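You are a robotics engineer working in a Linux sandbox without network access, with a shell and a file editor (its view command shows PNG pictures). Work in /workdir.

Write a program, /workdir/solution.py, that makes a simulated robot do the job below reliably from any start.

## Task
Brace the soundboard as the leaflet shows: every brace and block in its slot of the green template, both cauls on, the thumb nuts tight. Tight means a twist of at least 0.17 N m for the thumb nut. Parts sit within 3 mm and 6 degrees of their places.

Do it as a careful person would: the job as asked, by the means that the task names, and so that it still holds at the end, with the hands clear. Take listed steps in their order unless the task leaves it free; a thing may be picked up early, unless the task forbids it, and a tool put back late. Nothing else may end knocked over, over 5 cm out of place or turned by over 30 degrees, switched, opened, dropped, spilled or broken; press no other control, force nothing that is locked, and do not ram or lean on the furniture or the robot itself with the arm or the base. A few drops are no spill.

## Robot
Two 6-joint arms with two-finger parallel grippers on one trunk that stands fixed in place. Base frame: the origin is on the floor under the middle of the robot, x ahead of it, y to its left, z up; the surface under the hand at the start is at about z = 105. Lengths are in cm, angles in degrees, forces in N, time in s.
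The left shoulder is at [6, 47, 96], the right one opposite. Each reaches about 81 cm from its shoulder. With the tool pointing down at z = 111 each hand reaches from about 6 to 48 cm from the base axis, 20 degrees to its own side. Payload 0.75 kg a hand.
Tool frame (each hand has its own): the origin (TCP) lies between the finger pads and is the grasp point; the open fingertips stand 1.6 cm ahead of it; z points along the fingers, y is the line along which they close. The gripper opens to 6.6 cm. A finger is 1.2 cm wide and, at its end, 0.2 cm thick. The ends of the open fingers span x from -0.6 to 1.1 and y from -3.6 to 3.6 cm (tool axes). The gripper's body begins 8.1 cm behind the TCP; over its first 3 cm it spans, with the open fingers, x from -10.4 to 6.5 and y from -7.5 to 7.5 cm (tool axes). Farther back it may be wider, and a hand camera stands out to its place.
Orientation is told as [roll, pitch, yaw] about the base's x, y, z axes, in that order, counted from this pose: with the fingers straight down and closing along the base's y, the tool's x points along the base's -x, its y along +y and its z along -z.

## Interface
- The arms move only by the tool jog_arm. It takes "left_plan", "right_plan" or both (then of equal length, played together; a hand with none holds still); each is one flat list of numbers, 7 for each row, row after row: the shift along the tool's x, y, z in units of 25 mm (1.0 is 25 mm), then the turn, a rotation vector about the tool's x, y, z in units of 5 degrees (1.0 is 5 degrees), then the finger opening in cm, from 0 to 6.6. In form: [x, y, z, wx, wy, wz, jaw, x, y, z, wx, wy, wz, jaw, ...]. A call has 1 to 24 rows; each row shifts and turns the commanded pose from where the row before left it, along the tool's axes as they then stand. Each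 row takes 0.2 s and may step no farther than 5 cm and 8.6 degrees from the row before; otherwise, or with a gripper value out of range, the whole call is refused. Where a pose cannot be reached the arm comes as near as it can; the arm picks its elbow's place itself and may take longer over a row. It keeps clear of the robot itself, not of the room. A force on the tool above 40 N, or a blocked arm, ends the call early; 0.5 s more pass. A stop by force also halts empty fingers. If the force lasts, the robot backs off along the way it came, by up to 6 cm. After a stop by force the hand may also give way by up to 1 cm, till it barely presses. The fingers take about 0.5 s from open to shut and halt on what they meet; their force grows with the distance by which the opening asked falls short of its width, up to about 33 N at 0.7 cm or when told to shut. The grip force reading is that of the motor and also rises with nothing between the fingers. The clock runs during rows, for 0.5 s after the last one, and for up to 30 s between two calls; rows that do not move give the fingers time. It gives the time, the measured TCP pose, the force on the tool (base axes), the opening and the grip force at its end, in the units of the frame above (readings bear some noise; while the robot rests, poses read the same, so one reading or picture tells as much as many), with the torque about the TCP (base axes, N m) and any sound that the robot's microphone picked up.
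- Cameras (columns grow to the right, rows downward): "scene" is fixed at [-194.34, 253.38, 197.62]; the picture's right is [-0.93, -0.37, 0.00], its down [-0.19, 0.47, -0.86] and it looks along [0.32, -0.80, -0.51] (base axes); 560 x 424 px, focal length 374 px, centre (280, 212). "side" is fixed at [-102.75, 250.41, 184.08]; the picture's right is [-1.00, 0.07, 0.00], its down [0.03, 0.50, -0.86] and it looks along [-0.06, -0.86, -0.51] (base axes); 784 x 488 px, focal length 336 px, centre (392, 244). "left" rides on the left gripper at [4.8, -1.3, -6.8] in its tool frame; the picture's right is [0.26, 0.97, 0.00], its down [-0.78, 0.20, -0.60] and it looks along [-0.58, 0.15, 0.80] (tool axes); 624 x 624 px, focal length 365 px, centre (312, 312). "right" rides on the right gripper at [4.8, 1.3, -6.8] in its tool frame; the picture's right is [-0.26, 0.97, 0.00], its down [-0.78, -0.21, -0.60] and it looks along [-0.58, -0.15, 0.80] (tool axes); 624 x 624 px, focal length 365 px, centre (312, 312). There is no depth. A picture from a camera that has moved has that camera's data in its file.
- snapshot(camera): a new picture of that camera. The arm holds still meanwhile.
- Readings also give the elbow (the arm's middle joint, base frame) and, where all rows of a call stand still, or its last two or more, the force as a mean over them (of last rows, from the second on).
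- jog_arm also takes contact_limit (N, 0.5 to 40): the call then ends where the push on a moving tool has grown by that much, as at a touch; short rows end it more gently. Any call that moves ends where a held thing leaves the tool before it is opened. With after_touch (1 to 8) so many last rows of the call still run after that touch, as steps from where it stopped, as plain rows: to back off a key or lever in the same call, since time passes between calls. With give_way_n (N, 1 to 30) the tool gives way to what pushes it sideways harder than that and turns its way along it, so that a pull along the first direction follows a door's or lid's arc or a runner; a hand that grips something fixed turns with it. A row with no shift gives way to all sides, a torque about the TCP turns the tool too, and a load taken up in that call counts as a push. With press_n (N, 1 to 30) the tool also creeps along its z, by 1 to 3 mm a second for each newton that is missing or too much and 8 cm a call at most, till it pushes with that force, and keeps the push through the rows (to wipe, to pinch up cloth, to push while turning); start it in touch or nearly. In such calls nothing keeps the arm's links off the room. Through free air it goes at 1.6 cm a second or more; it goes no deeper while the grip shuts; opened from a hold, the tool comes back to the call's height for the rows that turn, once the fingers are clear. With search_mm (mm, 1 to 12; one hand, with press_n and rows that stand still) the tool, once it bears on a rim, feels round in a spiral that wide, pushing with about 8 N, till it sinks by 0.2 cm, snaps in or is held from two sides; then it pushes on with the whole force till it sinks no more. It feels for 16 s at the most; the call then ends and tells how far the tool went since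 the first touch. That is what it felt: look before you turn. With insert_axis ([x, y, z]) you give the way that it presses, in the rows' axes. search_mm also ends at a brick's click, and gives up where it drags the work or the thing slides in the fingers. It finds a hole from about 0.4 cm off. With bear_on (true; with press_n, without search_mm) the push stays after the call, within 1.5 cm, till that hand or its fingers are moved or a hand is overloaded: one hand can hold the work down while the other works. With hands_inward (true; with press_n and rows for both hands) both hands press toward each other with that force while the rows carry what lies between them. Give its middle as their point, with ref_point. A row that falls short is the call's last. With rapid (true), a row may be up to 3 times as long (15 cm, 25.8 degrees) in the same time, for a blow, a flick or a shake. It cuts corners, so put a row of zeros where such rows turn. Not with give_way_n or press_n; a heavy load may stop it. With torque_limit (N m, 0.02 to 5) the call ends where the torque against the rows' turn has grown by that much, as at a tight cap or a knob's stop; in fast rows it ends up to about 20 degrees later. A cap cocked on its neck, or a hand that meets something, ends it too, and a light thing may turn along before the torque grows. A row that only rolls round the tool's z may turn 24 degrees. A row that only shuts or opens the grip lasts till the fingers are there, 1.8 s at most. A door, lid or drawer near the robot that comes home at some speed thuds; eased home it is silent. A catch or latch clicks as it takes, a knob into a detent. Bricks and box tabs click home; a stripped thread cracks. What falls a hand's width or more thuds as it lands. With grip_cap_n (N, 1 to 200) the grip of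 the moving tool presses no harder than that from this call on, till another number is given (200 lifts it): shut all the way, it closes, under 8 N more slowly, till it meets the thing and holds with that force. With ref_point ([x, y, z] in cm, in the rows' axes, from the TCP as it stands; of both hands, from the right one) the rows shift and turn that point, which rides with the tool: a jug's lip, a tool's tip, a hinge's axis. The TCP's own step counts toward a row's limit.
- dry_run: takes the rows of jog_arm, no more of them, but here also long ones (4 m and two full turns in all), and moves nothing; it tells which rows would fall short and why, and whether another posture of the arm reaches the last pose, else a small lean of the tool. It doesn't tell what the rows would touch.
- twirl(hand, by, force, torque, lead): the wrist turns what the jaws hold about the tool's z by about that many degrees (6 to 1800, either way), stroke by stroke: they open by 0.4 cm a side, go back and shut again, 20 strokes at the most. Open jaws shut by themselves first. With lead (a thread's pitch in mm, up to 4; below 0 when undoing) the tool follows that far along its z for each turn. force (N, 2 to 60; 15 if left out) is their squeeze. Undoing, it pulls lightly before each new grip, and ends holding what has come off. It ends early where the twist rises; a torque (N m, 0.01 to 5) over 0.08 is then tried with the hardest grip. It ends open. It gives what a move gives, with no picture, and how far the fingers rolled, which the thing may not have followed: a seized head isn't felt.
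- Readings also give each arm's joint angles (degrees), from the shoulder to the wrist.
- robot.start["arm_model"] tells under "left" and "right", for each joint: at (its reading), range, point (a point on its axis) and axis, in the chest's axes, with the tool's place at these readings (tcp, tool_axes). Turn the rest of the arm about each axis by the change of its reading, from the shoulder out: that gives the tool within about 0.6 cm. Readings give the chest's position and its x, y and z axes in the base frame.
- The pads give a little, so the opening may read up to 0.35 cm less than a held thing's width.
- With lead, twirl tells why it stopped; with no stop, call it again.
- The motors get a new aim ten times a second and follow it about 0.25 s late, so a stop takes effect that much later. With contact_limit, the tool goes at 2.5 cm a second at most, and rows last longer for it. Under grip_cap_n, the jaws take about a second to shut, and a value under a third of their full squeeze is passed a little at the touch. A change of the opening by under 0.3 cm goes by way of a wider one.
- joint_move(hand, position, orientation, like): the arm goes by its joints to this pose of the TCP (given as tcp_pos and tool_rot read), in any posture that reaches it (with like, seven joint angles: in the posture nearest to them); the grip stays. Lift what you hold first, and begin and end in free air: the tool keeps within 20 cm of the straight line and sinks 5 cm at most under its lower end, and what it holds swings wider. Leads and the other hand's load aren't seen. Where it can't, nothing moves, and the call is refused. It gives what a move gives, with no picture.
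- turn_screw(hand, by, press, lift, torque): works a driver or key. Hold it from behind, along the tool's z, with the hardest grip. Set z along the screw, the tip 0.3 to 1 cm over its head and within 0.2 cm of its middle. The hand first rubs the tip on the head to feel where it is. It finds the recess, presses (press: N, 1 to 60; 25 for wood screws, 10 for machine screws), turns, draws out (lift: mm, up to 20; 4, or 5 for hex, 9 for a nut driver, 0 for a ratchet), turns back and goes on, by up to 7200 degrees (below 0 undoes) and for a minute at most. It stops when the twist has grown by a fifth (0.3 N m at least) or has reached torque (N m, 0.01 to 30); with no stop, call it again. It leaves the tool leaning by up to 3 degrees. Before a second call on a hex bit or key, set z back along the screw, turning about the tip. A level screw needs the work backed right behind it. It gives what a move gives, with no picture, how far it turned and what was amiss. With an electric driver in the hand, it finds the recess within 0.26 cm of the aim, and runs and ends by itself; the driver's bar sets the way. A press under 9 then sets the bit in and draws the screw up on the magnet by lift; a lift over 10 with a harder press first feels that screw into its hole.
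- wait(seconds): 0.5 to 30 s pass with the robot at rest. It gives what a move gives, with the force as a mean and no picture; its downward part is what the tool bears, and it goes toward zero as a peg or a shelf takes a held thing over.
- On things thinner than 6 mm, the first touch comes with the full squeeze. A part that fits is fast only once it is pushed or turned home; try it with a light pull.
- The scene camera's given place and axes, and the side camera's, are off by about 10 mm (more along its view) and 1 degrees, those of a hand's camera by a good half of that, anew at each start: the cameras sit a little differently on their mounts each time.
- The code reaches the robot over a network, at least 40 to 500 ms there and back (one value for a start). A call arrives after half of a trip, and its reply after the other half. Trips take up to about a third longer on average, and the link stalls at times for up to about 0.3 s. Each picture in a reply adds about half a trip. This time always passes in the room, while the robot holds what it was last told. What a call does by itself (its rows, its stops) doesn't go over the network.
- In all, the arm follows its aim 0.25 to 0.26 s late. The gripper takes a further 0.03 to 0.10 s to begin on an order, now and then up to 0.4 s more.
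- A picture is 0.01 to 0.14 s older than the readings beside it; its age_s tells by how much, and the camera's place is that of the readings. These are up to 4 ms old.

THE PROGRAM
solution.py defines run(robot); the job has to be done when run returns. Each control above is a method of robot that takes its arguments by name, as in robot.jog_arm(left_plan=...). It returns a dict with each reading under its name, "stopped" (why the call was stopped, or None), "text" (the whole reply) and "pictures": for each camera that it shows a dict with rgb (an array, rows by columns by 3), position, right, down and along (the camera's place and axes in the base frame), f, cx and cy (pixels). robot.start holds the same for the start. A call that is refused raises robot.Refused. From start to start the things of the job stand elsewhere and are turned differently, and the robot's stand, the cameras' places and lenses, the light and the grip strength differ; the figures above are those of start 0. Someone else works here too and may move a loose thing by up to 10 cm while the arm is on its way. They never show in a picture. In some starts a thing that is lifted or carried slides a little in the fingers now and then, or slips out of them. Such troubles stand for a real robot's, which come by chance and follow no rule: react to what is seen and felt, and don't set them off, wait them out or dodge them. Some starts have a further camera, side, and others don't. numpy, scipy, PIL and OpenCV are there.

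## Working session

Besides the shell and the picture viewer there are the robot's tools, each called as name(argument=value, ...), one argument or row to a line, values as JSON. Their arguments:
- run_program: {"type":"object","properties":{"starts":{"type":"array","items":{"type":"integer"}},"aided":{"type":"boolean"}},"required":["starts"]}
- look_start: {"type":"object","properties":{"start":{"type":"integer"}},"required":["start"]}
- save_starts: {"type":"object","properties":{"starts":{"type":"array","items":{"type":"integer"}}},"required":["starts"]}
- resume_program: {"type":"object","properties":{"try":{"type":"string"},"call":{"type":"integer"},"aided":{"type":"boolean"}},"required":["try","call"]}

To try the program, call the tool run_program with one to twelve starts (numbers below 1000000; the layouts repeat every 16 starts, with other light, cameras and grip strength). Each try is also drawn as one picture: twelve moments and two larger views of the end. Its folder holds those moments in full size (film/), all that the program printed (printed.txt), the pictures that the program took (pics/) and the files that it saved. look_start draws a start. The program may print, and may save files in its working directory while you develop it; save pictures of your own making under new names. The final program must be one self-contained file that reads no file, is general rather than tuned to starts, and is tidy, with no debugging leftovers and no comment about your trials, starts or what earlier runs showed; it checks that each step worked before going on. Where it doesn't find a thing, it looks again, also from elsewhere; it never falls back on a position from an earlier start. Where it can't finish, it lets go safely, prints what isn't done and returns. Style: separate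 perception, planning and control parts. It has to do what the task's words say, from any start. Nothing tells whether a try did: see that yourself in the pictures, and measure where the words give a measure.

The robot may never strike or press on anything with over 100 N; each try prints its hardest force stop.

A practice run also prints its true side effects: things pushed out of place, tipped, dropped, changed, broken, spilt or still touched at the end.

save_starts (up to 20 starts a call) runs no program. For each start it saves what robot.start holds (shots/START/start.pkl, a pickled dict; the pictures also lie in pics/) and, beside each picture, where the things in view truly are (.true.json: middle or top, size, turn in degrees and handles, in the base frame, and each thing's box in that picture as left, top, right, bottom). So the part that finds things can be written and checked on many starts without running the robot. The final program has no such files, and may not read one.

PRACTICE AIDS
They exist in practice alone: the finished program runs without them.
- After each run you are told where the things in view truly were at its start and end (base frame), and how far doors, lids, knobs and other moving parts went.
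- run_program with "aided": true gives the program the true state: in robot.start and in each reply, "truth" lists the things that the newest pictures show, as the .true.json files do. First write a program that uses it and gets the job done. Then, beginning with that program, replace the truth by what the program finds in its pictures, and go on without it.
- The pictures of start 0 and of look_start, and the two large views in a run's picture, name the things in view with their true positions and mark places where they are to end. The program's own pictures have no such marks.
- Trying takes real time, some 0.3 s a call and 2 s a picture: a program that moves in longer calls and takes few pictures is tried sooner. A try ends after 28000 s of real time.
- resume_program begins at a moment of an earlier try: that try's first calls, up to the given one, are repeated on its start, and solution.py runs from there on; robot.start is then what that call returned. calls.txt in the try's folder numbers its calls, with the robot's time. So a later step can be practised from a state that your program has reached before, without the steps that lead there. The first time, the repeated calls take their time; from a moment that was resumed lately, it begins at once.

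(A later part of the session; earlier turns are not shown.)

```bash
cd /workdir; wc -l src/*.py; ls dev
```

```text
   351 src/a_geometry.py
   383 src/b_vision.py
   316 src/c_parts.py
   252 src/d_scene.py
   413 src/e_planning.py
   158 src/f_control.py
   193 src/g_rig.py
   309 src/h_hands.py
   280 src/i_job.py
  2655 total
__pycache__
_e.py
ba0.pkl
ba0.py
ba0.txt
core.py
e1.py
e2.py
ed.py
edit.sh
err0.py
err1.py
explib.py
fing0.py
geo1.py
geo2.py
kin.py
layouts.pkl
layouts.py
lint.py
logs.py
mo.pkl
mock.py
mont.py
off.py
ortho.py
plt.py
rv.py
seats.py
sol_full.py
t_board.py
t_bt.py
t_cal.py
t_dbg.py
t_env.py
t_fm.py
t_goal.py
t_hand.py
t_hold.py
t_hov.py
t_hz.py
t_k.py
t_lag.py
t_log.py
t_miss.py
t_nut.py
t_plan.py
t_prof.py
t_shape.py
t_smoke.py
t_spot.py
t_stiff.py
t_str.py
t_tilt.py
t_tip.py
t_tr.py
t_z.py
x.py
```

```bash
cd /workdir; cat src/i_job.py
```

```text
# ======================================================================================
# The job
# ======================================================================================

SLOT_PLACES, CAUL_PLACES, NUT_PLACES = ([n for n, (kind, _) in enumerate(PLACES) if kind.family in families]
                                        for families in (("brace", "block"), ("caul",), ("nut",)))


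class Job(Hands):
    """Works through the leaflet, looking again and retrying where a step fails."""

    def attempt(self, step, *arguments, tries=4):
        """Repeats a step till it reports success, tidying up after each setback. Tells whether it succeeded."""
        trouble = None
        for _ in range(tries):
            try:
                if trouble:
                    self.recover(trouble)
                trouble = None
                if step(*arguments):
                    return True
            except (Setback, ValueError, cv2.error) as setback:
                say('SETBACK', repr(setback), clock(self), '' if isinstance(setback, Setback) else __import__('traceback').format_exc())
                trouble = setback
        if trouble:
            self.recover(trouble)
        return False

    def back_off(self, side):
        """Lifts a hand clear of what is under it. Gives the part that has slipped out of it, if one has."""
        arm, load = self.arms[side], self.loads[side]
        slipped = load and arm.gap < load.grasp.width - 0.45 and load.part
        if load:
            load.part.pose = arm.tool @ load.hold
        if slipped:
            self.loads[side] = None
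        if arm.tool[2, 3] < 92:
            if not self.loads[side]:
                arm.relax()
                arm.set_jaw(min(6.6, max(arm.jaw, arm.gap + 1.0)))
            arm.follow(straight(arm.tool, within_reach(self.calibration, side, shifted(arm.tool, 4 * UP)), 1.0))
        arm.anchor()
        return slipped

    def recover(self, trouble):
        """Gets the hands free and the knowledge of the scene right again."""
        lost = [part for part in map(self.back_off, SIDES) if part] + ([trouble.part] if isinstance(trouble, Lost) else [])
        self.scene.parts = [p for p in self.scene.parts if p not in lost]
        for side in SIDES:
            if self.loads[side]:
                self.set_aside(side)
        for part in lost:
            self.search(part.centre * (1, 1, 0) + TABLE_Z * UP)
        if not lost and self.scene.home is not None:
            self.scene.loosen_board(0.3, 1.0)
            self.sight_board_anew(min(SIDES, key=self.at_rest))

    def occupant(self, number):
        return next((p for p in self.scene.parts if p.slot == number), None)

    def choose(self, number, shunned):
        """The loose part that is easiest to bring to a place."""
        kind, goals = PLACES[number][0], self.scene.board @ ways_to_lie(number)
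        if not any(p.kind is kind and not p.placed for p in self.scene.parts):
            self.search(carry(self.scene.home, (0, 35 if kind.family == "brace" else -35, TABLE_Z)))
        parts = [p for p in self.scene.parts if p.kind is kind and not p.placed]
        if not parts:
            raise Setback(f"no {kind.name} is to be seen")
        return min(parts, key=lambda p: plan_carries(self.scene, p, goals, shunned)[1]) if len(parts) > 1 else parts[0]

    def find_notch(self, side, part):
        """Turns a cross brace's frame towards its notch."""
        for _ in range(3):
            if abs(part.notch_votes) < 0.8:
                self.inspect(side, part, None, [part.pose[:3, 1], -part.pose[:3, 1]] * (part.kind is UPPER_CROSS))
        say('  votes %.2f' % part.notch_votes)
        if part.notch_votes < 0:
            part.pose, part.notch_votes = part.pose @ HALF_TURN, -part.notch_votes

    def take(self, part, places, shunned):
        """Picks a part up to bring it to one of the places (board's frame). Gives the arm and the place.

        Where it takes several carries, the first is made, and there is nothing to give.
        """
        def plan():
            carries, _ = plan_carries(self.scene, part, self.scene.board @ places, shunned)
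            if carries is None or part.kind is not kind:
                raise Setback(f"the {kind.name} can't be brought to its place")
            return carries

        kind = part.kind
        first = plan()[0]
        self.inspect(first.side, part, part.pose @ first.grasp.tool)
        if kind.notch:
            self.find_notch(first.side, part)
        first, *later = plan()
        say(' carry', part.kind.name, f6(part.centre), '>'.join(c.side[0] + gdesc(c.grasp) for c in [first] + later), 't', clock(self))
        place = inverse(self.scene.board) @ first.goal
        self.use(first.side)
        shunned.append((first.side, first.grasp))
        self.grip(first.side, part, first.grasp, first.goal if later else part.pose)
        self.lift(first.side)
        if not later:
            return first.side, place
        self.put_down(first.side, first.goal)
        shunned.clear()
        return None, None

    def shunt(self, part, goal, shunned):
        """Makes one carry towards getting a part out of the board's way to a point."""
        rests = places_on_bench(self.scene, self.scene.relief(part), part.kind)
        rests = rests[~self.scene.in_the_way(goal, carry_all(rests, 1.05 * PART_SKIN[part.kind]))]
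        side, place = self.take(part, inverse(self.scene.board) @ rests, shunned)
        if side:
            self.put_down(side, self.scene.board @ place)

    def move_board(self, goal):
        """Clears the way and slides the board to a point of the bench, in stages."""
        shunned = []
        for _ in range(14):
            lack, obstacles = goal - self.scene.board[:3, 3], self.scene.obstacles(goal)
            if np.linalg.norm(lack) < 1.3:
                return True
            if obstacles:
                self.shunt(obstacles[0], goal, shunned)
            else:
                self.slide_board(lack / np.ceil(np.linalg.norm(lack) / 11))
        return False

    def advance(self, number, shunned):
        """Makes one carry towards filling a place. Tells whether the place is now filled."""
        part = self.choose(number, shunned)
        side, place = self.take(part, ways_to_lie(number), shunned)
        if side is None:
            return False
        load = self.loads[side]
        if not self.seat(side, place):
            raise Setback(f"the {part.kind.name} didn't go into its place")
        for _ in range(2 * (part.kind is UPPER_CROSS)):
            if self.leave(side, number, place):
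                return True
            self.grip(side, part, load.grasp, load.refuge)
            self.mesh(side, self.scene.board @ place)
        return self.leave(side, number, place)

    def leave(self, side, number, place):
        """Lets go of the held part in its place. Tells whether it is seen to be at home there."""
        part = self.loads[side].part
        self.release(side)
        part.slot, part.turned = number, 0.0
        part.pose = self.scene.board @ (nut_place(number, 0) if part.kind is NUT else place)
        return self.confirm(side, part)

    def confirm(self, side, part):
        """Looks, from both sides if need be, whether a part is at home in its place. If not, it counts as loose again."""
        views, sides = [], [part.pose[:3, 1], -part.pose[:3, 1]]
        for limit in (0.16, 0.22):
            views.append(self.look_at(side, part.solid.corners, None, max(16, 0.9 * part.kind.size[0]), 38, sides))
            misfit = self.scene.misfit_in_place(views, part)
            say('  confirm %.2f' % misfit, 'TRUE', true_offset(self, part))
            if misfit < limit + 0.1 * (part.slot not in SLOT_PLACES):
                return True
            sides = [min(sides, key=lambda s: s @ (views[0].camera[:3, 3] - part.centre))]
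        part.slot, part.pose = None, shifted(part.pose, 0.15 * UP)
        return False

    def fill(self, number):
        """Brings a place within reach and puts the right part into it, unless it is there."""
        self.attempt(self.berth_for, number, tries=3)
        return bool(self.occupant(number)) or self.attempt(self.advance, number, [], tries=9)

    def draw_board(self):
        """Draws the board nearer, as far as it rests safely on the bench, so that the arms reach all its places."""
        pull = np.clip(-self.scene.bench_limits()[0][0] - FOOT_X - 1.7, 0, 5.6)
        return self.move_board(carry(self.scene.home, (-pull, 0, 0)))

    def return_board(self):
        """Slides the board back to just short of where it was, clear of the leaflet."""
        return self.move_board(carry(self.scene.home, (-2.4, 0, 0)))

    def berth_for(self, number):
        """Slides the board sideways, if a place is too far from both arms."""
        berth = plan_berth(self.scene, number)
        say(' berth', number, berth)
        return berth is None or self.move_board(berth)

    def fasten(self, number):
        """Puts a nut on a stud, unless one is there, and tightens it."""
        return self.fill(number) and self.attempt(lambda: self.screw_down(self.occupant(number)))

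    def fasten_all(self):
        """Tightens the nuts, the near ones first. Tightening one end of a caul may slacken the other, which is tried again."""
        queue = sorted(NUT_PLACES, key=lambda n: PLACES[n][1][0, 3])
        for _ in range(10):
            number = queue.pop(0)
            before = self.occupant(number).turned if self.occupant(number) else 0
            if self.fasten(number) and self.occupant(number).turned > before + 60:
                mate = next(n for n in NUT_PLACES if n != number and PLACES[n][1][1, 3] == PLACES[number][1][1, 3])
                queue += [mate] * (mate not in queue)
            dump(self, 'n%d' % _)
            if not queue:
                break

    def review(self, numbers):
        """Looks once more at parts that are in their places; those that have come out count as loose again."""
        parts = [p for p in map(self.occupant, numbers) if p and p.kind is not LOWER_CROSS]
        for side in SIDES:
            own = [p for p in parts if (PLACES[p.slot][1][1, 3] > -5) == (side == "left")]
            parts = [p for p in parts if p not in own]
            view = own and self.look_at(side, np.vstack([p.solid.corners for p in own]), None, 26, 30)
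            for part in own:
                if self.scene.misfit_in_place([view], part) > 0.22:
                    self.confirm(side, part)
        return True

    def fill_all(self, numbers):
        """Fills places in their order, then checks them all. Tells whether all are filled."""
        for _ in range(3):
            for number in numbers:
                if not self.occupant(number):
                    if not self.fill(number):
                        return False
                    dump(self, 'p%d' % number)
            self.attempt(self.review, numbers)
            if all(map(self.occupant, numbers)):
                return True
        return False

    def take_stock(self):
        views = self.find_board() if min(self.scene.counts[side, "board"] for side in SIDES) < 2 else []
        self.survey()
        for view in views:
            self.scene.locate(view)
            self.scene.learn_parts(view)
        self.complete_survey()
        return True

    def brace(self):
        """Does the job, step by step."""
        if self.attempt(self.take_stock):
            dump(self, 'survey')
            self.attempt(self.draw_board)
            dump(self, 'drawn')
            self.assemble()

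    def assemble(self):
        if self.fill_all(SLOT_PLACES) and self.fill_all(CAUL_PLACES):
            self.fasten_all()
        self.attempt(self.return_board)

    def clear_hands(self):
        """Sets down what the hands still hold and draws them back."""
        for side in SIDES:
            if self.loads[side]:
                self.set_aside(side)
            self.rest(side)
        return True

    def undone(self):
        """What is left to do, in words."""
        left = [f"a {kind.name} isn't in its place" for n, (kind, _) in enumerate(PLACES) if not self.occupant(n)]
        left += ["a thumb nut isn't tight" for p in self.scene.parts if p.placed and p.kind is NUT and not p.tight]
        if self.scene.home is not None and np.linalg.norm(difference(self.scene.home, self.scene.board)[:3]) > 4.5:
            left.append("the board isn't back in its place")
        return left


def run(robot):
    job = Job(robot)
    try:
        job.brace()
    except Setback as setback:
        print("Stopped:", setback)
    try:
        job.attempt(job.clear_hands)
    except Setback as setback:
        print("The hands couldn't be drawn back:", setback)
    print("Not done: " + "; ".join(job.undone()) if job.undone() else "The soundboard is braced.")
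```

```bash
cd /workdir; cat src/h_hands.py
```

```text
IN_PADS = (0, 2, 4)
LEDGES = {UPPER_CROSS: LOWER_CROSS.size[2], CAUL: STUD_TOP_Z - COLLAR_Z, NUT: STUD_TOP_Z - COLLAR_Z - CAUL.size[2]}
SWAYS = {"brace": ((0.25, 0.3, 0), (0.35, 0.3, 0.8), (0.25, 0.2, 0.5), (0.5, 0.45, 1.2)),
         "block": ((0.25, 0.25, 0), (0.35, 0.35, 1.5), (0.2, 0.2, 1), (0.5, 0.5, 2.5)),
         "caul": ((0.25, 0.25, 0), (0.35, 0.3, 0.6), (0.2, 0.2, 0.4), (0.55, 0.4, 1)),
         "nut": ((0.15, 0.15, 0), (0.22, 0.22, 0), (0.12, 0.12, 0), (0.3, 0.3, 0))}
PRESSES = ((3.5, 1.0, 0.5), (1.8, 1.8, 1.0), (6, 1.8, 1.0), (8, 2.2, 1.5))
MESHES = ((0.3, 0.3, 0.4), (0.4, 0.4, 1.0), (0.2, 0.2, 1.6), (0.55, 0.55, 0.8), (0.4, 0.4, 1.0))
LONGEST_LEAD = 5.8           # how far a command may lead the hand before the arm counts as blocked
SNUG, TIGHT = 0.22, 0.42     # twists as read, in N m: more than a free nut gives, and ample


class Hands(Rig):
    """Takes parts up, sets them down and fits them into their places."""

    def grip(self, side, part, grasp, refuge):
        """Takes hold of a part."""
        arm = self.arms[side]
        rise = UP * (part.kind.size[2] - carry(grasp.tool, (PAD_X, 0, TIP_Z))[2] + 1.8)
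        self.travel(side, shifted(part.pose @ grasp.tool, rise), grasp.opening)
        if not self.scene.track(self.look(side), part) and part.on_bench:
            raise Lost(part)
        tool = part.pose @ grasp.tool
        arm.settle(shifted(tool, rise * 0.7), 0.25, 1)
        arm.follow(straight(shifted(tool, rise * 0.7), tool, 0.8))
        arm.settle(tool, 0.15, 2)
        miss = difference(tool, arm.tool)
        if np.linalg.norm(miss[:3]) < 0.5:
            arm.set_jaw(0.0)
        say('  pick miss', f6(miss[:3]), 'gap', arm.gap, 'after', f6(difference(tool, arm.tool)[:3]))
        if not -0.4 < arm.gap - grasp.width < 0.15:
            arm.set_jaw(grasp.opening)
            arm.follow(straight(arm.tool, shifted(tool, rise)))
            raise Setback(f"the fingers missed the {part.kind.name}") if part.on_bench else Lost(part)
        tip = carry(inverse(part.pose) @ arm.tool, (PAD_X, 0, TIP_Z)) - carry(grasp.tool, (PAD_X, 0, TIP_Z))
        pitch = difference(tool, arm.tool)[4]
        along = grasp.held[:3, :3] @ np.diag([1, 0, 1]) @ grasp.held[:3, :3].T
        held = shifted(grasp.held, along @ tip) @ pose((PAD_X, 0, TIP_Z)) @ pose(rotation=rot(1, pitch)) @ pose((-PAD_X, 0, -TIP_Z))
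        self.loads[side] = Load(part, grasp, inverse(held), refuge)
        part.slot = None

    def lift(self, side):
        arm = self.arms[side]
        if not arm.follow(straight(arm.tool, shifted(arm.tool, UP * 1.5), 0.75)):
            raise Setback(arm.stopped)

    def check_hold(self, side):
        """Measures how the part sits in the fingers."""
        load, view = self.loads[side], self.look(side)
        kind, guess = load.part.kind, view.tool @ load.hold
        crosswise = abs(load.hold[1, 0]) > 0.7 and kind is not NUT
        in_pads = (1, 2, 3) if crosswise else (0, 1, 2) if kind is NUT else IN_PADS
        spread = np.array([0.04, 0.04, 0.08, 0.4, 0.4, 0.3])
        spread[in_pads[0]], spread[2] = 0.12, 0.02 if load.felt else 0.1
        fit = fit_part(kind, guess, [view], (), range(6), spread)
        found = search_part(kind, guess, view, in_pads, (0.8, 0.5, 0.5 if kind is NUT else 6))
        slid = fit_part(kind, found, [view], (), range(6), spread * 2)
        say('  hold', *[f and '[%s | %.2f]' % (f6(difference(guess, f.pose)), f.agreement) for f in (fit, slid)])
        if slid and slid.agreement > (fit.agreement if fit else 0) + 0.15:
            fit = slid
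        if fit and fit.agreement > 0.4:
            load.hold = nudged(load.hold, believed_step(kind, guess, fit, view))

    def bring(self, side, goal, height):
        """Carries the held part to that height over its goal."""
        self.travel(side, shifted(goal, UP * height) @ inverse(self.loads[side].hold))

    def work(self, side, goal, way):
        """Takes the held part along a way of poses and pushes in its goal's frame. Gives the height at which it ends."""
        arm, hold, (poses, pushes) = self.arms[side], self.loads[side].hold, way
        if not arm.follow(goal @ poses @ inverse(hold), in_touch=True, pushes=pushes @ goal[:3, :3].T):
            raise Setback(arm.stopped)
        say('   work%d' % len(poses), f6(difference(goal, arm.tool @ hold)), arm.force, live(self, self.loads[side].part))
        return self.offset(side, goal)[2]

    def offset(self, side, goal):
        """Where the held part is, in its goal's frame."""
        return (inverse(goal) @ self.arms[side].tool @ self.loads[side].hold)[:3, 3]

    def release(self, side):
        """Lets go of the held part where it is, and lifts the fingers off it."""
        arm, load = self.arms[side], self.loads[side]
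        tool = arm.tool
        load.part.pose = tool @ load.hold
        arm.relax()
        arm.set_jaw(load.grasp.opening)
        self.loads[side] = None
        rise = load.part.kind.size[2] - carry(inverse(load.hold), (PAD_X, 0, TIP_Z))[2] + 1.0
        arm.follow(straight(tool, shifted(tool, UP * rise), 0.8))

    def put_down(self, side, goal):
        """Sets the held part down on a flat surface."""
        part = self.loads[side].part
        self.bring(side, goal, 1.2)
        self.check_hold(side)
        self.work(side, goal, touch_way(0.9))
        self.release(side)
        part.pose, part.distance = laid_flat(part.pose, goal[2, 3]), np.inf

    def set_aside(self, side):
        """Sets the held part down at the handiest free place."""
        load, relief = self.loads[side], self.scene.relief(self.loads[side].part)
        rests = np.concatenate([places(self.scene, relief, load.part.kind) for places in (places_on_bench, places_on_template)])
        rests = np.concatenate([rests, rests @ HALF_TURN])
        tools = rests @ inverse(load.hold)
        costs = posture_costs(self.calibration, side, tools) + np.linalg.norm(difference(self.arms[side].tool, tools), axis=1) / 30
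        for n in np.argsort(costs)[:100]:
            if np.isfinite(costs[n]) and hand_is_clear(relief, tools[n], (load.grasp.width + 0.4, load.grasp.opening)):
                return self.put_down(side, rests[n])
        return self.put_down(side, load.refuge)

    def hover(self, side, goal, height):
        """Brings the held part to that height over its goal, from above."""
        arm, held = self.arms[side], inverse(self.loads[side].hold)
        for _ in range(3):
            arm.follow([shifted(goal, UP * (height + h)) @ held for h in (0.5, 0.6, 0.4, 0.2, 0)])
            arm.learn_lag(0.3)
            say('   hover', f6(self.offset(side, goal) - height * UP))
            if np.linalg.norm(self.offset(side, goal) - height * UP) < 0.42:
                break

    def feel_height(self, side, goal):
        """Touches the held part down beside its slot, to learn exactly how far it stands out of the fingers."""
        load = self.loads[side]
        aside = goal @ pose((0.6 * bool(load.part.kind.notch), 0.6, SLOT_DEPTH))
        self.arms[side].follow([shifted(aside, 0.9 * UP) @ inverse(load.hold)])
        error = self.work(side, aside, touch_way(0.6))
        if abs(error) < 0.6:
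            load.hold, load.felt = shifted(load.hold, -error * load.hold[:3, 2]), True

    def press_home(self, side, goal, height, home):
        """Works a part that has found its way in down to that height. Tells whether it got there."""
        for press in PRESSES:
            while True:
                before, height = height, self.work(side, goal, circling_way(max(height - 0.6, home - 0.1), *press))
                if height < home:
                    return True
                if height > before - 0.15:
                    break
        return False

    def mesh(self, side, goal):
        """Works the upper cross brace on through the lower one and into its slot.

        It is not lifted again, as it would take the lower one along. Near the slot's rim it is pushed sideways, too.
        """
        offset, stalls = self.offset(side, goal), 0
        lowest = offset[2]
        while offset[2] > 0.05 and stalls < (2 if lowest < 0.15 else 8):
            aim = goal @ pose(np.clip(-offset, -0.4, 0.4) * (1, 1, 0) * bool(stalls))
            say('   mesh', stalls, f6(offset))
            if offset[2] < 0.6 and stalls % 2:
                height = self.work(side, goal, circling_way(0, 2.0, 2.2 + 0.2 * stalls, 1.0))
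            else:
                height = self.work(side, aim, sway_way(offset[2], 0.15, *MESHES[stalls % len(MESHES)], 0.1))
            stalls, lowest = (0, height) if height < lowest - 0.15 else (stalls + 1, lowest)
            offset = self.offset(side, goal)

    def seat(self, side, place):
        """Fits the held part into a place, given in the board's frame. Tells whether it felt it go in."""
        kind = self.loads[side].part.kind
        ledge, slotted = LEDGES.get(kind, SLOT_DEPTH), kind.family in ("brace", "block")
        home = 0.05 if slotted else 0.2 + NUT_RUN * (kind is NUT)
        for sway in SWAYS[kind.family]:
            self.bring(side, self.scene.board @ place, ledge + 1.2)
            self.check_hold(side)
            goal = self.scene.board @ place
            self.scene.loosen_board(0.05, 0.12)
            if ledge == SLOT_DEPTH:
                self.feel_height(side, goal)
            for sink in (0.6, 0.1, 0.6):
                self.hover(side, goal, ledge + 0.45)
                say('   sway', sway, sink)
                height = self.work(side, goal, sway_way(ledge, 0.3, *sway, sink))
                if height > ledge - (0.12 if ledge == SLOT_DEPTH else 0.3):
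                    continue
                if kind is UPPER_CROSS:
                    self.mesh(side, goal)
                    return True
                if height < home - 0.05 or self.press_home(side, goal, height, home):
                    return True
                break
        return False

    def drag(self, arm, shift, width, lift):
        """Moves the gripped board by so much, leading the hand by what it has failed to follow. Gives how far it got.

        The arm is stiff along its reach but weak across it. Where it is too weak, it rocks the board in and out.
        """
        start, way, moved, lead, rock = arm.tool, unit(shift), np.zeros(3), np.zeros(2), 0.0
        outward = unit((start[:3, 3] - shoulder(arm.side)) * (1, 1, 0))
        across = np.cross(UP, outward)
        for beat in range(12 + int(2.5 * np.linalg.norm(shift))):
            lack = shift - moved
            say('   drag', f6(lack[:2]), f6(lead), rock, arm.gap, arm.force, board_truth(self) or full(self, 'caul'))
            if lack @ way < 0.6 or abs(arm.gap - width) > 0.4:
                break
            stride = lack - way * (max(0.0, lack @ way - 1.5) + 0.3)
            push = (5 * lead[0] + rock * (-1) ** beat) * outward + lift * UP
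            tools = shifted(start, moved + lead[1] * across + np.linspace(0, stride, 4)[1:])
            went = arm.follow(tools, in_touch=True, pushes=[push] * len(tools))
            before, moved = moved, (arm.tool[:3, 3] - start[:3, 3]) * (1, 1, 0)
            if not went:
                break
            lead = np.clip(lead + np.array([outward, across]) @ (before + stride - moved), (-3.5, -LONGEST_LEAD), (3.5, LONGEST_LEAD))
            if abs(lead[1]) == LONGEST_LEAD and (moved - before) @ way < 0.4:
                rock = min(rock + 2.5, 12.5)
        return moved

    def slide_board(self, shift):
        """Slides the board over the bench by a caul, a cross brace or a stud."""
        plan = plan_handle(self.scene, shift)
        if plan is None:
            raise Setback("no handle of the board is in reach")
        side, handle, grasp, lift = plan
        paint(self.scene.bare, carry(self.scene.board, BOARD_SOLID.corners), 1)
        arm = self.use(side)
        self.travel(side, shifted(self.scene.board @ handle @ grasp.tool, 5 * UP), grasp.opening)
        self.look(side)
        tool = self.scene.board @ handle @ grasp.tool
        arm.follow(straight(arm.tool, tool, 1.0))
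        arm.settle(tool, 0.2, 2)
        arm.set_jaw(0.0)
        moved = self.drag(arm, shift, grasp.width, lift)
        arm.relax()
        arm.set_jaw(grasp.opening)
        self.scene.loosen_board(0.6, 3.0, shifted(self.scene.board, moved))
        arm.follow(straight(arm.tool, shifted(arm.tool, 5 * UP), 1.0))
        self.sight_board_anew(side)

    def centre_on(self, side, nut):
        """Measures where a nut is, from between the open fingers, in case the board has crept."""
        if not self.scene.track_nut(self.look(side), nut):
            raise Setback("the thumb nut isn't on its stud")

    def grip_nut(self, arm, tools):
        """Opens the hand, swings it back along a stroke and shuts it on the nut."""
        at = np.linalg.norm(difference(arm.tool, tools)[:, 3:], axis=1).argmin()
        if not arm.follow([*tools[at:2:-4], tools[1], tools[0], tools[0]], NUT_OPENING, jaw_first=True, rapid=True):
            raise Setback(arm.stopped)
        arm.anchor()
        if np.linalg.norm(difference(arm.tool, tools[0])[:3]) > 0.3:
            arm.follow([tools[0]])
            arm.settle(tools[0], 0.3, 2)
        miss = carry(arm.tool, (PAD_X, 0, 1.1)) - carry(tools[0], (PAD_X, 0, 1.1))
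        arm.set_jaw(0.0)
        say('   grip', f6(miss), arm.gap)
        if abs(arm.gap - NUT_GAP) > 0.25:
            raise Setback("the fingers missed the thumb nut")

    def spin_nut(self, arm, nut, sweep):
        """Turns the gripped nut by up to so much. Tells whether it ran freely."""
        quick = tilt_of(arm.tool) > 168 and nut.turned + sweep < NUT_TURN - 150
        angles = np.linspace(0, sweep, int(sweep / (20 if quick else 8)) + 2)[1:]
        arm.follow(turned_about(arm.tool, nut.centre, angles), torque_limit=0.15 if quick else 0.1, rapid=bool(quick))
        return not arm.stopped and arm.torque[2] < SNUG

    def prove_tight(self, arm, nut, sweep):
        """Turns the gripped nut on in small steps. Tells whether the twist rose to that of a tight nut, and held."""
        twists = []
        for tool in turned_about(arm.tool, nut.centre, np.arange(4, min(sweep, 48) + 1, 4)):
            if not arm.follow([tool], in_touch=bool(twists)):
                raise Setback(arm.stopped)
            twists.append(arm.torque[2])
            if twists[-1] > TIGHT or (len(twists) > 2 and twists[-3] > SNUG and np.mean(twists[-3:]) > SNUG):
                say('   proof', f6(twists), 'ok')
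                return True
        say('   proof', f6(twists))
        return False

    def screw_down(self, nut):
        """Turns a nut that sits on its stud, stroke by stroke, till it is tight. Tells whether it is."""
        side, stroke = best_stroke(self.scene, nut.slot, self.scene.board)
        if len(stroke) < 5:
            raise Setback("no room to turn the thumb nut")
        arm, seat = self.use(side), (self.scene.board @ PLACES[nut.slot][1])[:3, 3]
        stroke, middle, sweep = shifted(stroke, -seat), len(stroke) // 2, 5 * len(stroke) - 5
        nut.pose = self.scene.board @ nut_place(nut.slot, nut.turned)
        say(' screw', nut.slot, side, sweep, 'lean %.0f' % (180 - tilt_of(stroke[0])), 't', clock(self))
        self.travel(side, shifted(stroke[middle], nut.pose[:3, 3] + 2.5 * UP), NUT_OPENING)
        self.centre_on(side, nut)
        arm.follow([shifted(stroke[middle], nut.pose[:3, 3] + h * UP) for h in (1.6, 0.8, 0)])
        free, nut.tight = nut.turned < NUT_TURN, False
        for count in range(1, int(1.6 * NUT_TURN / sweep) + 6):
            self.grip_nut(arm, shifted(stroke, nut.pose[:3, 3]))
            gripped, before = arm.tool, nut_place(nut.slot, nut.turned)
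            if free:
                free = self.spin_nut(arm, nut, sweep)
            else:
                nut.tight = self.prove_tight(arm, nut, sweep)
                free = arm.torque[2] < 0.7 * SNUG
            nut.turned += (20 - yaw_of(arm.tool @ inverse(gripped))) % 360 - 20
            nut.pose = nut.pose @ inverse(before) @ nut_place(nut.slot, nut.turned)
            say('  stroke %.0f' % nut.turned, free, arm.torque[2], arm.gap, live(self, nut), board_truth(self))
            if nut.tight or not free or count % 5 == 0:
                arm.relax()
                arm.set_jaw(NUT_OPENING)
                arm.anchor()
                if nut.tight:
                    break
                self.scene.loosen_board(0.1, 0.3)
                self.centre_on(side, nut)
        arm.follow(straight(arm.tool, shifted(arm.tool, 3 * UP), 1.0), NUT_OPENING, jaw_first=True)
        nut.pose = self.scene.board @ nut_place(nut.slot, NUT_TURN if nut.tight else nut.turned)
        self.scene.loosen_board(0.3, 1.0)
        self.sight_board_anew(side)
        return nut.tight
```

```bash
cd /workdir; cat src/g_rig.py src/f_control.py
```

```text
# ======================================================================================
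# Skills: looking, travelling, picking up and setting down
# ======================================================================================

@dataclass
class Load:
    """A part in a hand, and its pose in the tool's frame."""
    part: Part
    grasp: Grasp
    hold: np.ndarray
    refuge: np.ndarray      # a pose at which this hand can set it down again
    felt: bool = False      # whether a touch has shown how far it stands out of the fingers


def rest_pose(side):
    return tool_pose((30, 40 * SIGN[side], 112), 0, -10)


class Rig:
    """Both arms and what they know of the scene."""

    def __init__(self, robot):
        self.scene = Scene()
        self.calibration = self.scene.calibration
        self.arms = {side: Arm(robot, side, self.calibration) for side in SIDES}
        self.loads = dict.fromkeys(SIDES)

    def other_arm(self, side):
        return arm_solids(self.calibration, other(side), self.arms[other(side)].joints)

    def travel(self, side, goal, jaw=None):
        """Takes the tool, and what it holds, to a pose by a clear route."""
        arm, load = self.arms[side], self.loads[side]
        points = np.vstack([finger_skin(arm.gap)[::3], finger_skin(arm.gap if jaw is None else jaw)[::3], BODY_SKIN]
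                           + ([carry(load.hold, PART_SKIN[load.part.kind])] if load else []))
        relief = self.scene.relief(load and load.part)
        route = plan_route(self.calibration, side, arm.tool, goal, points, relief, self.other_arm(side))
        if route is None and not self.at_rest(other(side)):
            self.rest(other(side))
            route = plan_route(self.calibration, side, arm.tool, goal, points, relief, self.other_arm(side))
        if route is None:
            raise Setback("no clear way")
        if not arm.follow(route + [goal], jaw):
            raise Setback(arm.stopped)
        arm.anchor()

    def at_rest(self, side):
        return np.linalg.norm(self.arms[side].tool[:3, 3] - rest_pose(side)[:3, 3]) < 4

    def rest(self, side):
        if not self.at_rest(side):
            self.travel(side, rest_pose(side))

    def look(self, side):
        """Takes a picture and learns from it where the board is."""
        view, load = self.arms[side].snapshot(), self.loads[side]
        self.scene.locate(view)
        if load:
            load.part.pose = view.tool @ load.hold
        self.scene.learn_board(view, self.other_arm(side))
        return view

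    def glide(self, side, goal):
        """A move high above everything, for when the scene isn't known yet."""
        arm = self.arms[side]
        goal = within_reach(self.calibration, side, goal)
        start, end = (self.calibration.joints_for(side, t)[0] for t in (arm.tool, goal))
        count = len(straight(arm.tool, goal)) + 1
        way = self.calibration.tool(side, np.linspace(start, end, count + 1)[1:])
        heights = np.linspace(arm.tool[2, 3], goal[2, 3], count + 1)[1:]
        arm.follow(list(within_reach(self.calibration, side, shifted(way, UP * (heights - way[:, 2, 3])[:, None]))) + [goal], 6.6)

    def find_board(self):
        """Finds the board, and learns from it and from the fingers where both hands truly are. Gives the pictures."""
        scene = self.scene
        for side in SIDES:
            arm = self.arms[side]
            self.glide(side, shifted(arm.tool, UP * max(1, 113 - arm.tool[2, 3])))
            arm.anchor()
        views = []
        for side in SIDES:
            s = SIGN[side]
            self.glide(other(side), rest_pose(other(side)))
            places = [(38, 14, -30, -10), (44, 8, -50, 5), (34, 24, -20, -5), (30, 4, -15, 0), (48, 20, -60, 10), (28, 30, -45, 10)]
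            for x, y, yaw, lean in places:
                self.glide(side, tool_pose((x, s * y, 112), s * yaw, lean))
                view = self.arms[side].snapshot()
                scene.locate(view)
                scene.learn_tint(view)
                scene.learn_fingers(view)
                scene.learn_board(view)
                views.append(view)
                if scene.counts[side, "board"] >= 2:
                    break
            else:
                raise Setback("the board isn't to be seen")
            for x, y, z, yaw, lean in ((-9, 8, 97, -75, 20), (-8, 12, 98, 15, -10)):
                self.glide(side, scene.board @ tool_pose((x, s * y, z), s * yaw, lean))
                self.look(side)
            self.glide(side, shifted(self.arms[side].tool, (-8, 8 * s, 112 - self.arms[side].tool[2, 3])))
        return views

    def use(self, side):
        """Gets the other arm out of the way."""
        self.rest(other(side))
        return self.arms[side]

    def survey(self, turn=0.0):
        """Looks over both halves of the bench."""
        for side in SIDES[::-1]:
            s = SIGN[side]
            self.use(side)
            for x, y, z, lean in ((-17, 27, 112, -10), (-17, 39, 112, -10), (-17, 50, 112, -10), (-2, 44, 110, 0)):
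                goal = self.scene.home @ tool_pose((x, s * y, z), turn, lean)
                self.travel(side, within_reach(self.calibration, side, goal), 6.6)
                view = self.look(side)
                self.scene.learn_tint(view)
                self.scene.learn_parts(view)

    def nearer_side(self, point):
        return "left" if point[1] > 0 else "right"

    def look_at(self, side, points, near, distance, slant=15.0, sides=()):
        """Brings the open hand to where it sees the points, and takes a picture."""
        near = self.use(side).tool if near is None else near
        for goal in plan_looks(self.scene, side, points, near, distance, self.scene.relief(), self.other_arm(side), slant, sides)[:4]:
            try:
                self.travel(side, goal, 6.6)
            except Setback:
                if self.arms[side].stopped:
                    raise
                continue
            return self.look(side)
        raise Setback("no place to look from")

    def look_around(self, point, radius, distance, slant=15.0):
        """Notes the loose parts round a point of the bench."""
        ring = point + cylinder(radius, 0, 1, facets=8).corners[::2]
        self.scene.learn_parts(self.look_at(self.nearer_side(point), ring, None, distance, slant))

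    def complete_survey(self):
        """Looks more closely at what may have been mistaken or is still unexplained, as long as parts are missing."""
        for part in self.scene.surplus():
            if part in self.scene.surplus():
                self.look_around(part.pose[:3, 3], part.kind.size[0] / 2 + 2, max(20, 1.3 * part.kind.size[0]))
        visited = []
        while self.scene.missing() and len(visited) < 10:
            patches = [p for p in self.scene.unexplained() if all(np.linalg.norm(p.mean(axis=0) - v) > 4 for v in visited)]
            if not patches:
                break
            middle = patches[0].mean(axis=0)
            visited.append(middle)
            axes = np.linalg.svd(patches[0] - middle, full_matrices=False)[2][:2]
            extents = np.clip(np.abs((patches[0] - middle) @ axes.T).max(axis=0) * 1.4 + 3, 5, 18)
            say('closer', [k.name for k in self.scene.missing()], f6(middle), f6(extents))
            ring = middle + (rot(2, np.arange(0, 360, 30))[:, :2, 0] * extents) @ axes
            self.scene.learn_parts(self.look_at(self.nearer_side(middle), ring, None, 18 + 1.3 * extents[0]))

    def search(self, point):
        """Looks for missing parts: round a point first, then wherever the bench is unexplained, then all over it."""
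        self.scene.glimpses = []
        for radius, distance, slant in ((13, 32, 10), (16, 42, 30)):
            if self.scene.missing():
                self.look_around(point, radius, distance, slant)
        self.complete_survey()
        if self.scene.missing():
            self.scene.bare[:] = 0
            self.survey(15.0)
            self.complete_survey()

    def inspect(self, side, part, near, sides=()):
        """Measures a loose part from close by."""
        length = part.kind.size[0]
        points = carry(part.pose, part.kind.solid.corners * (1 + 1.5 / length, 1, 1))
        view = self.look_at(side, points, near, max(20, 1.15 * length), 35 if sides else 15, sides)
        if part.on_bench and part in self.scene.learn_parts(view):
            return
        if part not in self.scene.parts or (not self.scene.track(view, part) and part.on_bench):
            raise Lost(part)

    def sight_board_anew(self, side):
        """Measures where the board is, after it may have been moved."""
        for distance, slant in ((30, 15), (24, 35), (40, 25), (45, 10)):
            before = self.scene.counts[side, "board"]
            view = self.look_at(side, carry(self.scene.board, TEMPLATE_RIM[::20] * 0.8 + TEMPLATE_Z * UP), None, distance, slant)
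            if self.scene.counts[side, "board"] > before:
                return
            self.scene.loosen_board(3.0, 6.0, spot_board(view) if distance > 30 else None)
            if self.scene.learn_board(view, self.other_arm(side)):
                return
        raise Setback("the board isn't to be seen")


# ======================================================================================
# Control: moving an arm whose joints sag and stick
# ======================================================================================

STIFFNESS = np.radians([43.0, 265, 227, 10.4, 37, 10.4])     # of the joints, in N m for a degree


class Setback(Exception):
    """A step didn't work; the caller looks again and retries."""


class Lost(Setback):
    """A part isn't where it was thought to be."""

    def __init__(self, part):
        super().__init__(f"the {part.kind.name} isn't where it was")
        self.part = part


def read_pose(position, angles):
    roll, pitch, yaw = angles
    return pose(position, rot(2, yaw) @ rot(1, pitch) @ rot(0, roll) @ TOOL_DOWN)


def pose_angles(t):
    return Rotation.from_matrix(t[:3, :3] @ TOOL_DOWN).as_euler("xyz", degrees=True).tolist()


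def refined_joints(side, joints, tool):
    """The coarse joint readings, corrected to give the finely read pose."""
    weight = np.array([1 / 0.01] * 3 + [1 / 0.06] * 3)
    slope = jacobian(side, joints) * weight[:, None]
    miss = difference(forward(side, joints), tool) * weight
    return joints + np.linalg.solve(slope.T @ slope + np.eye(6) / 0.3 ** 2, slope.T @ miss)


class Arm:
    """One arm, moved through true tool poses.

    A joint rests behind its command by an amount that depends on the way it last turned; each command is led by that.
    """

    def __init__(self, robot, side, calibration):
        self.robot, self.side, self.calibration = robot, side, calibration
        self.read(robot.start)
        self.command = forward(side, self.joints)
        self.command_known = False
        self.aim = self.joints
        self.rising = np.zeros(6, bool)
        self.trim = np.zeros(6)
        self.jaw = 6.6
        self.stopped = None

    def read(self, reply):
        def value(name):
            return np.array(reply[f"{self.side}_{name}"])

        self.joints = refined_joints(self.side, np.delete(value("joint angles"), 2), read_pose(value("tcp_pos"), value("tool_rot")))
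        self.gap, self.force, self.torque = float(value("finger_gap")), value("force"), value("wrist_torque")
        self.stopped = reply.get("stopped")

    @property
    def tool(self):
        return self.calibration.tool(self.side, self.joints)

    def lag(self, joints):
        """By how much each joint comes to rest above its command."""
        _, wrist, tool = arm_chain(self.side, joints)
        outward = (wrist - shoulder(self.side)) * (1, 1, 0)
        reach, overhang = np.linalg.norm(outward), unit(outward) @ tool[:3, 2]
        rising = np.array([-0.17, 0.3, 0.02 + 0.5 * overhang, -0.13, -0.22, -0.17])
        falling = np.array([0.1, 0.3 + 0.034 * reach, 0.82 + 0.75 * overhang, 0.17, 0.12, 0.13])
        return np.where(self.rising, rising, falling) + self.trim

    def strain(self, joints, force):
        """How far the joints' commands must lie beyond their places for the fingertips to push with this force."""
        force = force @ self.calibration.tool(self.side, joints)[:3, :3]
        work = np.r_[force, np.radians(np.cross((PAD_X, 0, TIP_Z), force))] @ jacobian(self.side, joints)
        return np.degrees(work / 100) / STIFFNESS

    def follow(self, tools, jaw=None, jaw_first=False, in_touch=False, pushes=None, **options):
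        """Moves through the poses, one to a row, pushing with a force for each. Tells whether it got to the end."""
        self.jaw = self.jaw if jaw is None else jaw
        self.aim = self.aim if in_touch else self.joints
        commands = [self.command] if jaw_first else []
        for n, joints in enumerate(self.calibration.joints_for(self.side, np.array(tools))[0]):
            if pushes is not None:
                joints = joints + self.strain(joints, pushes[n])
            change = joints - self.aim
            self.rising = np.where(np.abs(change) > 0.01, change > 0, self.rising)
            self.aim = joints
            commands.append(forward(self.side, np.clip(joints - self.lag(joints), JOINT_LOW + 1, JOINT_HIGH - (1, 0.3, 1, 1, 2, 1))))
        return self.send(commands, **options)

    def send(self, commands, **options):
        """Plays the commanded poses, in as many calls as it takes."""
        commands = list(commands)
        while commands:
            rows = []
            while commands and len(rows) < 24:
                steps = straight(self.command, commands[0], 4.9, 25.0 if options.get("rapid") else 8.5)
                step = difference(self.command, steps[0])
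                rows.append([*(step[:3] / 2.5), *(step[3:] / 5), self.jaw])
                self.command = steps[0]
                commands = commands[len(steps) == 1:]
            reply = self.robot.jog_arm(**{f"{self.side}_plan": np.ravel(rows).tolist()}, **options)
            self.read(reply)
            if self.stopped or "out of reach" in reply["text"]:
                self.aim, self.command, self.command_known = self.joints, forward(self.side, self.joints), False
            if self.stopped:
                return False
        return True

    def set_jaw(self, jaw, **options):
        self.jaw = jaw
        return self.send([self.command], **options)

    def anchor(self):
        """Makes the commanded pose known again. The hand has to be in free air."""
        astray = np.abs(self.joints - self.lag(self.joints) - backward(self.side, self.command)[0]) > (1, 2.2, 1.8, 1, 1, 1)
        if astray.any() or not self.command_known:
            command = forward(self.side, self.joints - self.lag(self.joints))
            try:
                self.read(self.robot.joint_move(hand=self.side, position=command[:3, 3].tolist(),
                                                orientation=pose_angles(command), like=np.insert(self.joints, 2, 0).tolist()))
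                self.command, self.command_known = command, True
            except self.robot.Refused:
                self.command_known = False

    def relax(self):
        """Takes the push out of the command, so that the hand stays put when it lets go."""
        leads = []
        for rising in (True, False):
            self.rising = np.full(6, rising)
            leads.append(self.lag(self.joints))
        self.aim = self.joints
        return self.send([forward(self.side, self.joints - np.mean(leads, axis=0))])

    def learn_lag(self, share):
        self.trim += share * np.clip(self.joints - self.aim, -0.5, 0.5)

    def settle(self, tool, within=0.15, tries=3):
        """Corrects the pose, in free air, till the TCP is that near."""
        for _ in range(tries):
            miss = difference(self.tool, tool)
            if np.linalg.norm(miss[:3]) < within and np.linalg.norm(miss[3:]) < 4 * within:
                break
            self.learn_lag(0.5)
            self.follow([tool])

    def snapshot(self):
        picture = self.robot.snapshot(camera=self.side)["pictures"][self.side]
        axes = Rotation.from_matrix(np.array([picture["right"], picture["down"], picture["along"]]).T).as_matrix()
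        tool = pose(np.array(picture["position"]), axes) @ inverse(camera_mount(self.side))
        self.joints = refined_joints(self.side, self.joints, tool)
        return View(self.side, picture, self.joints, self.gap)
```

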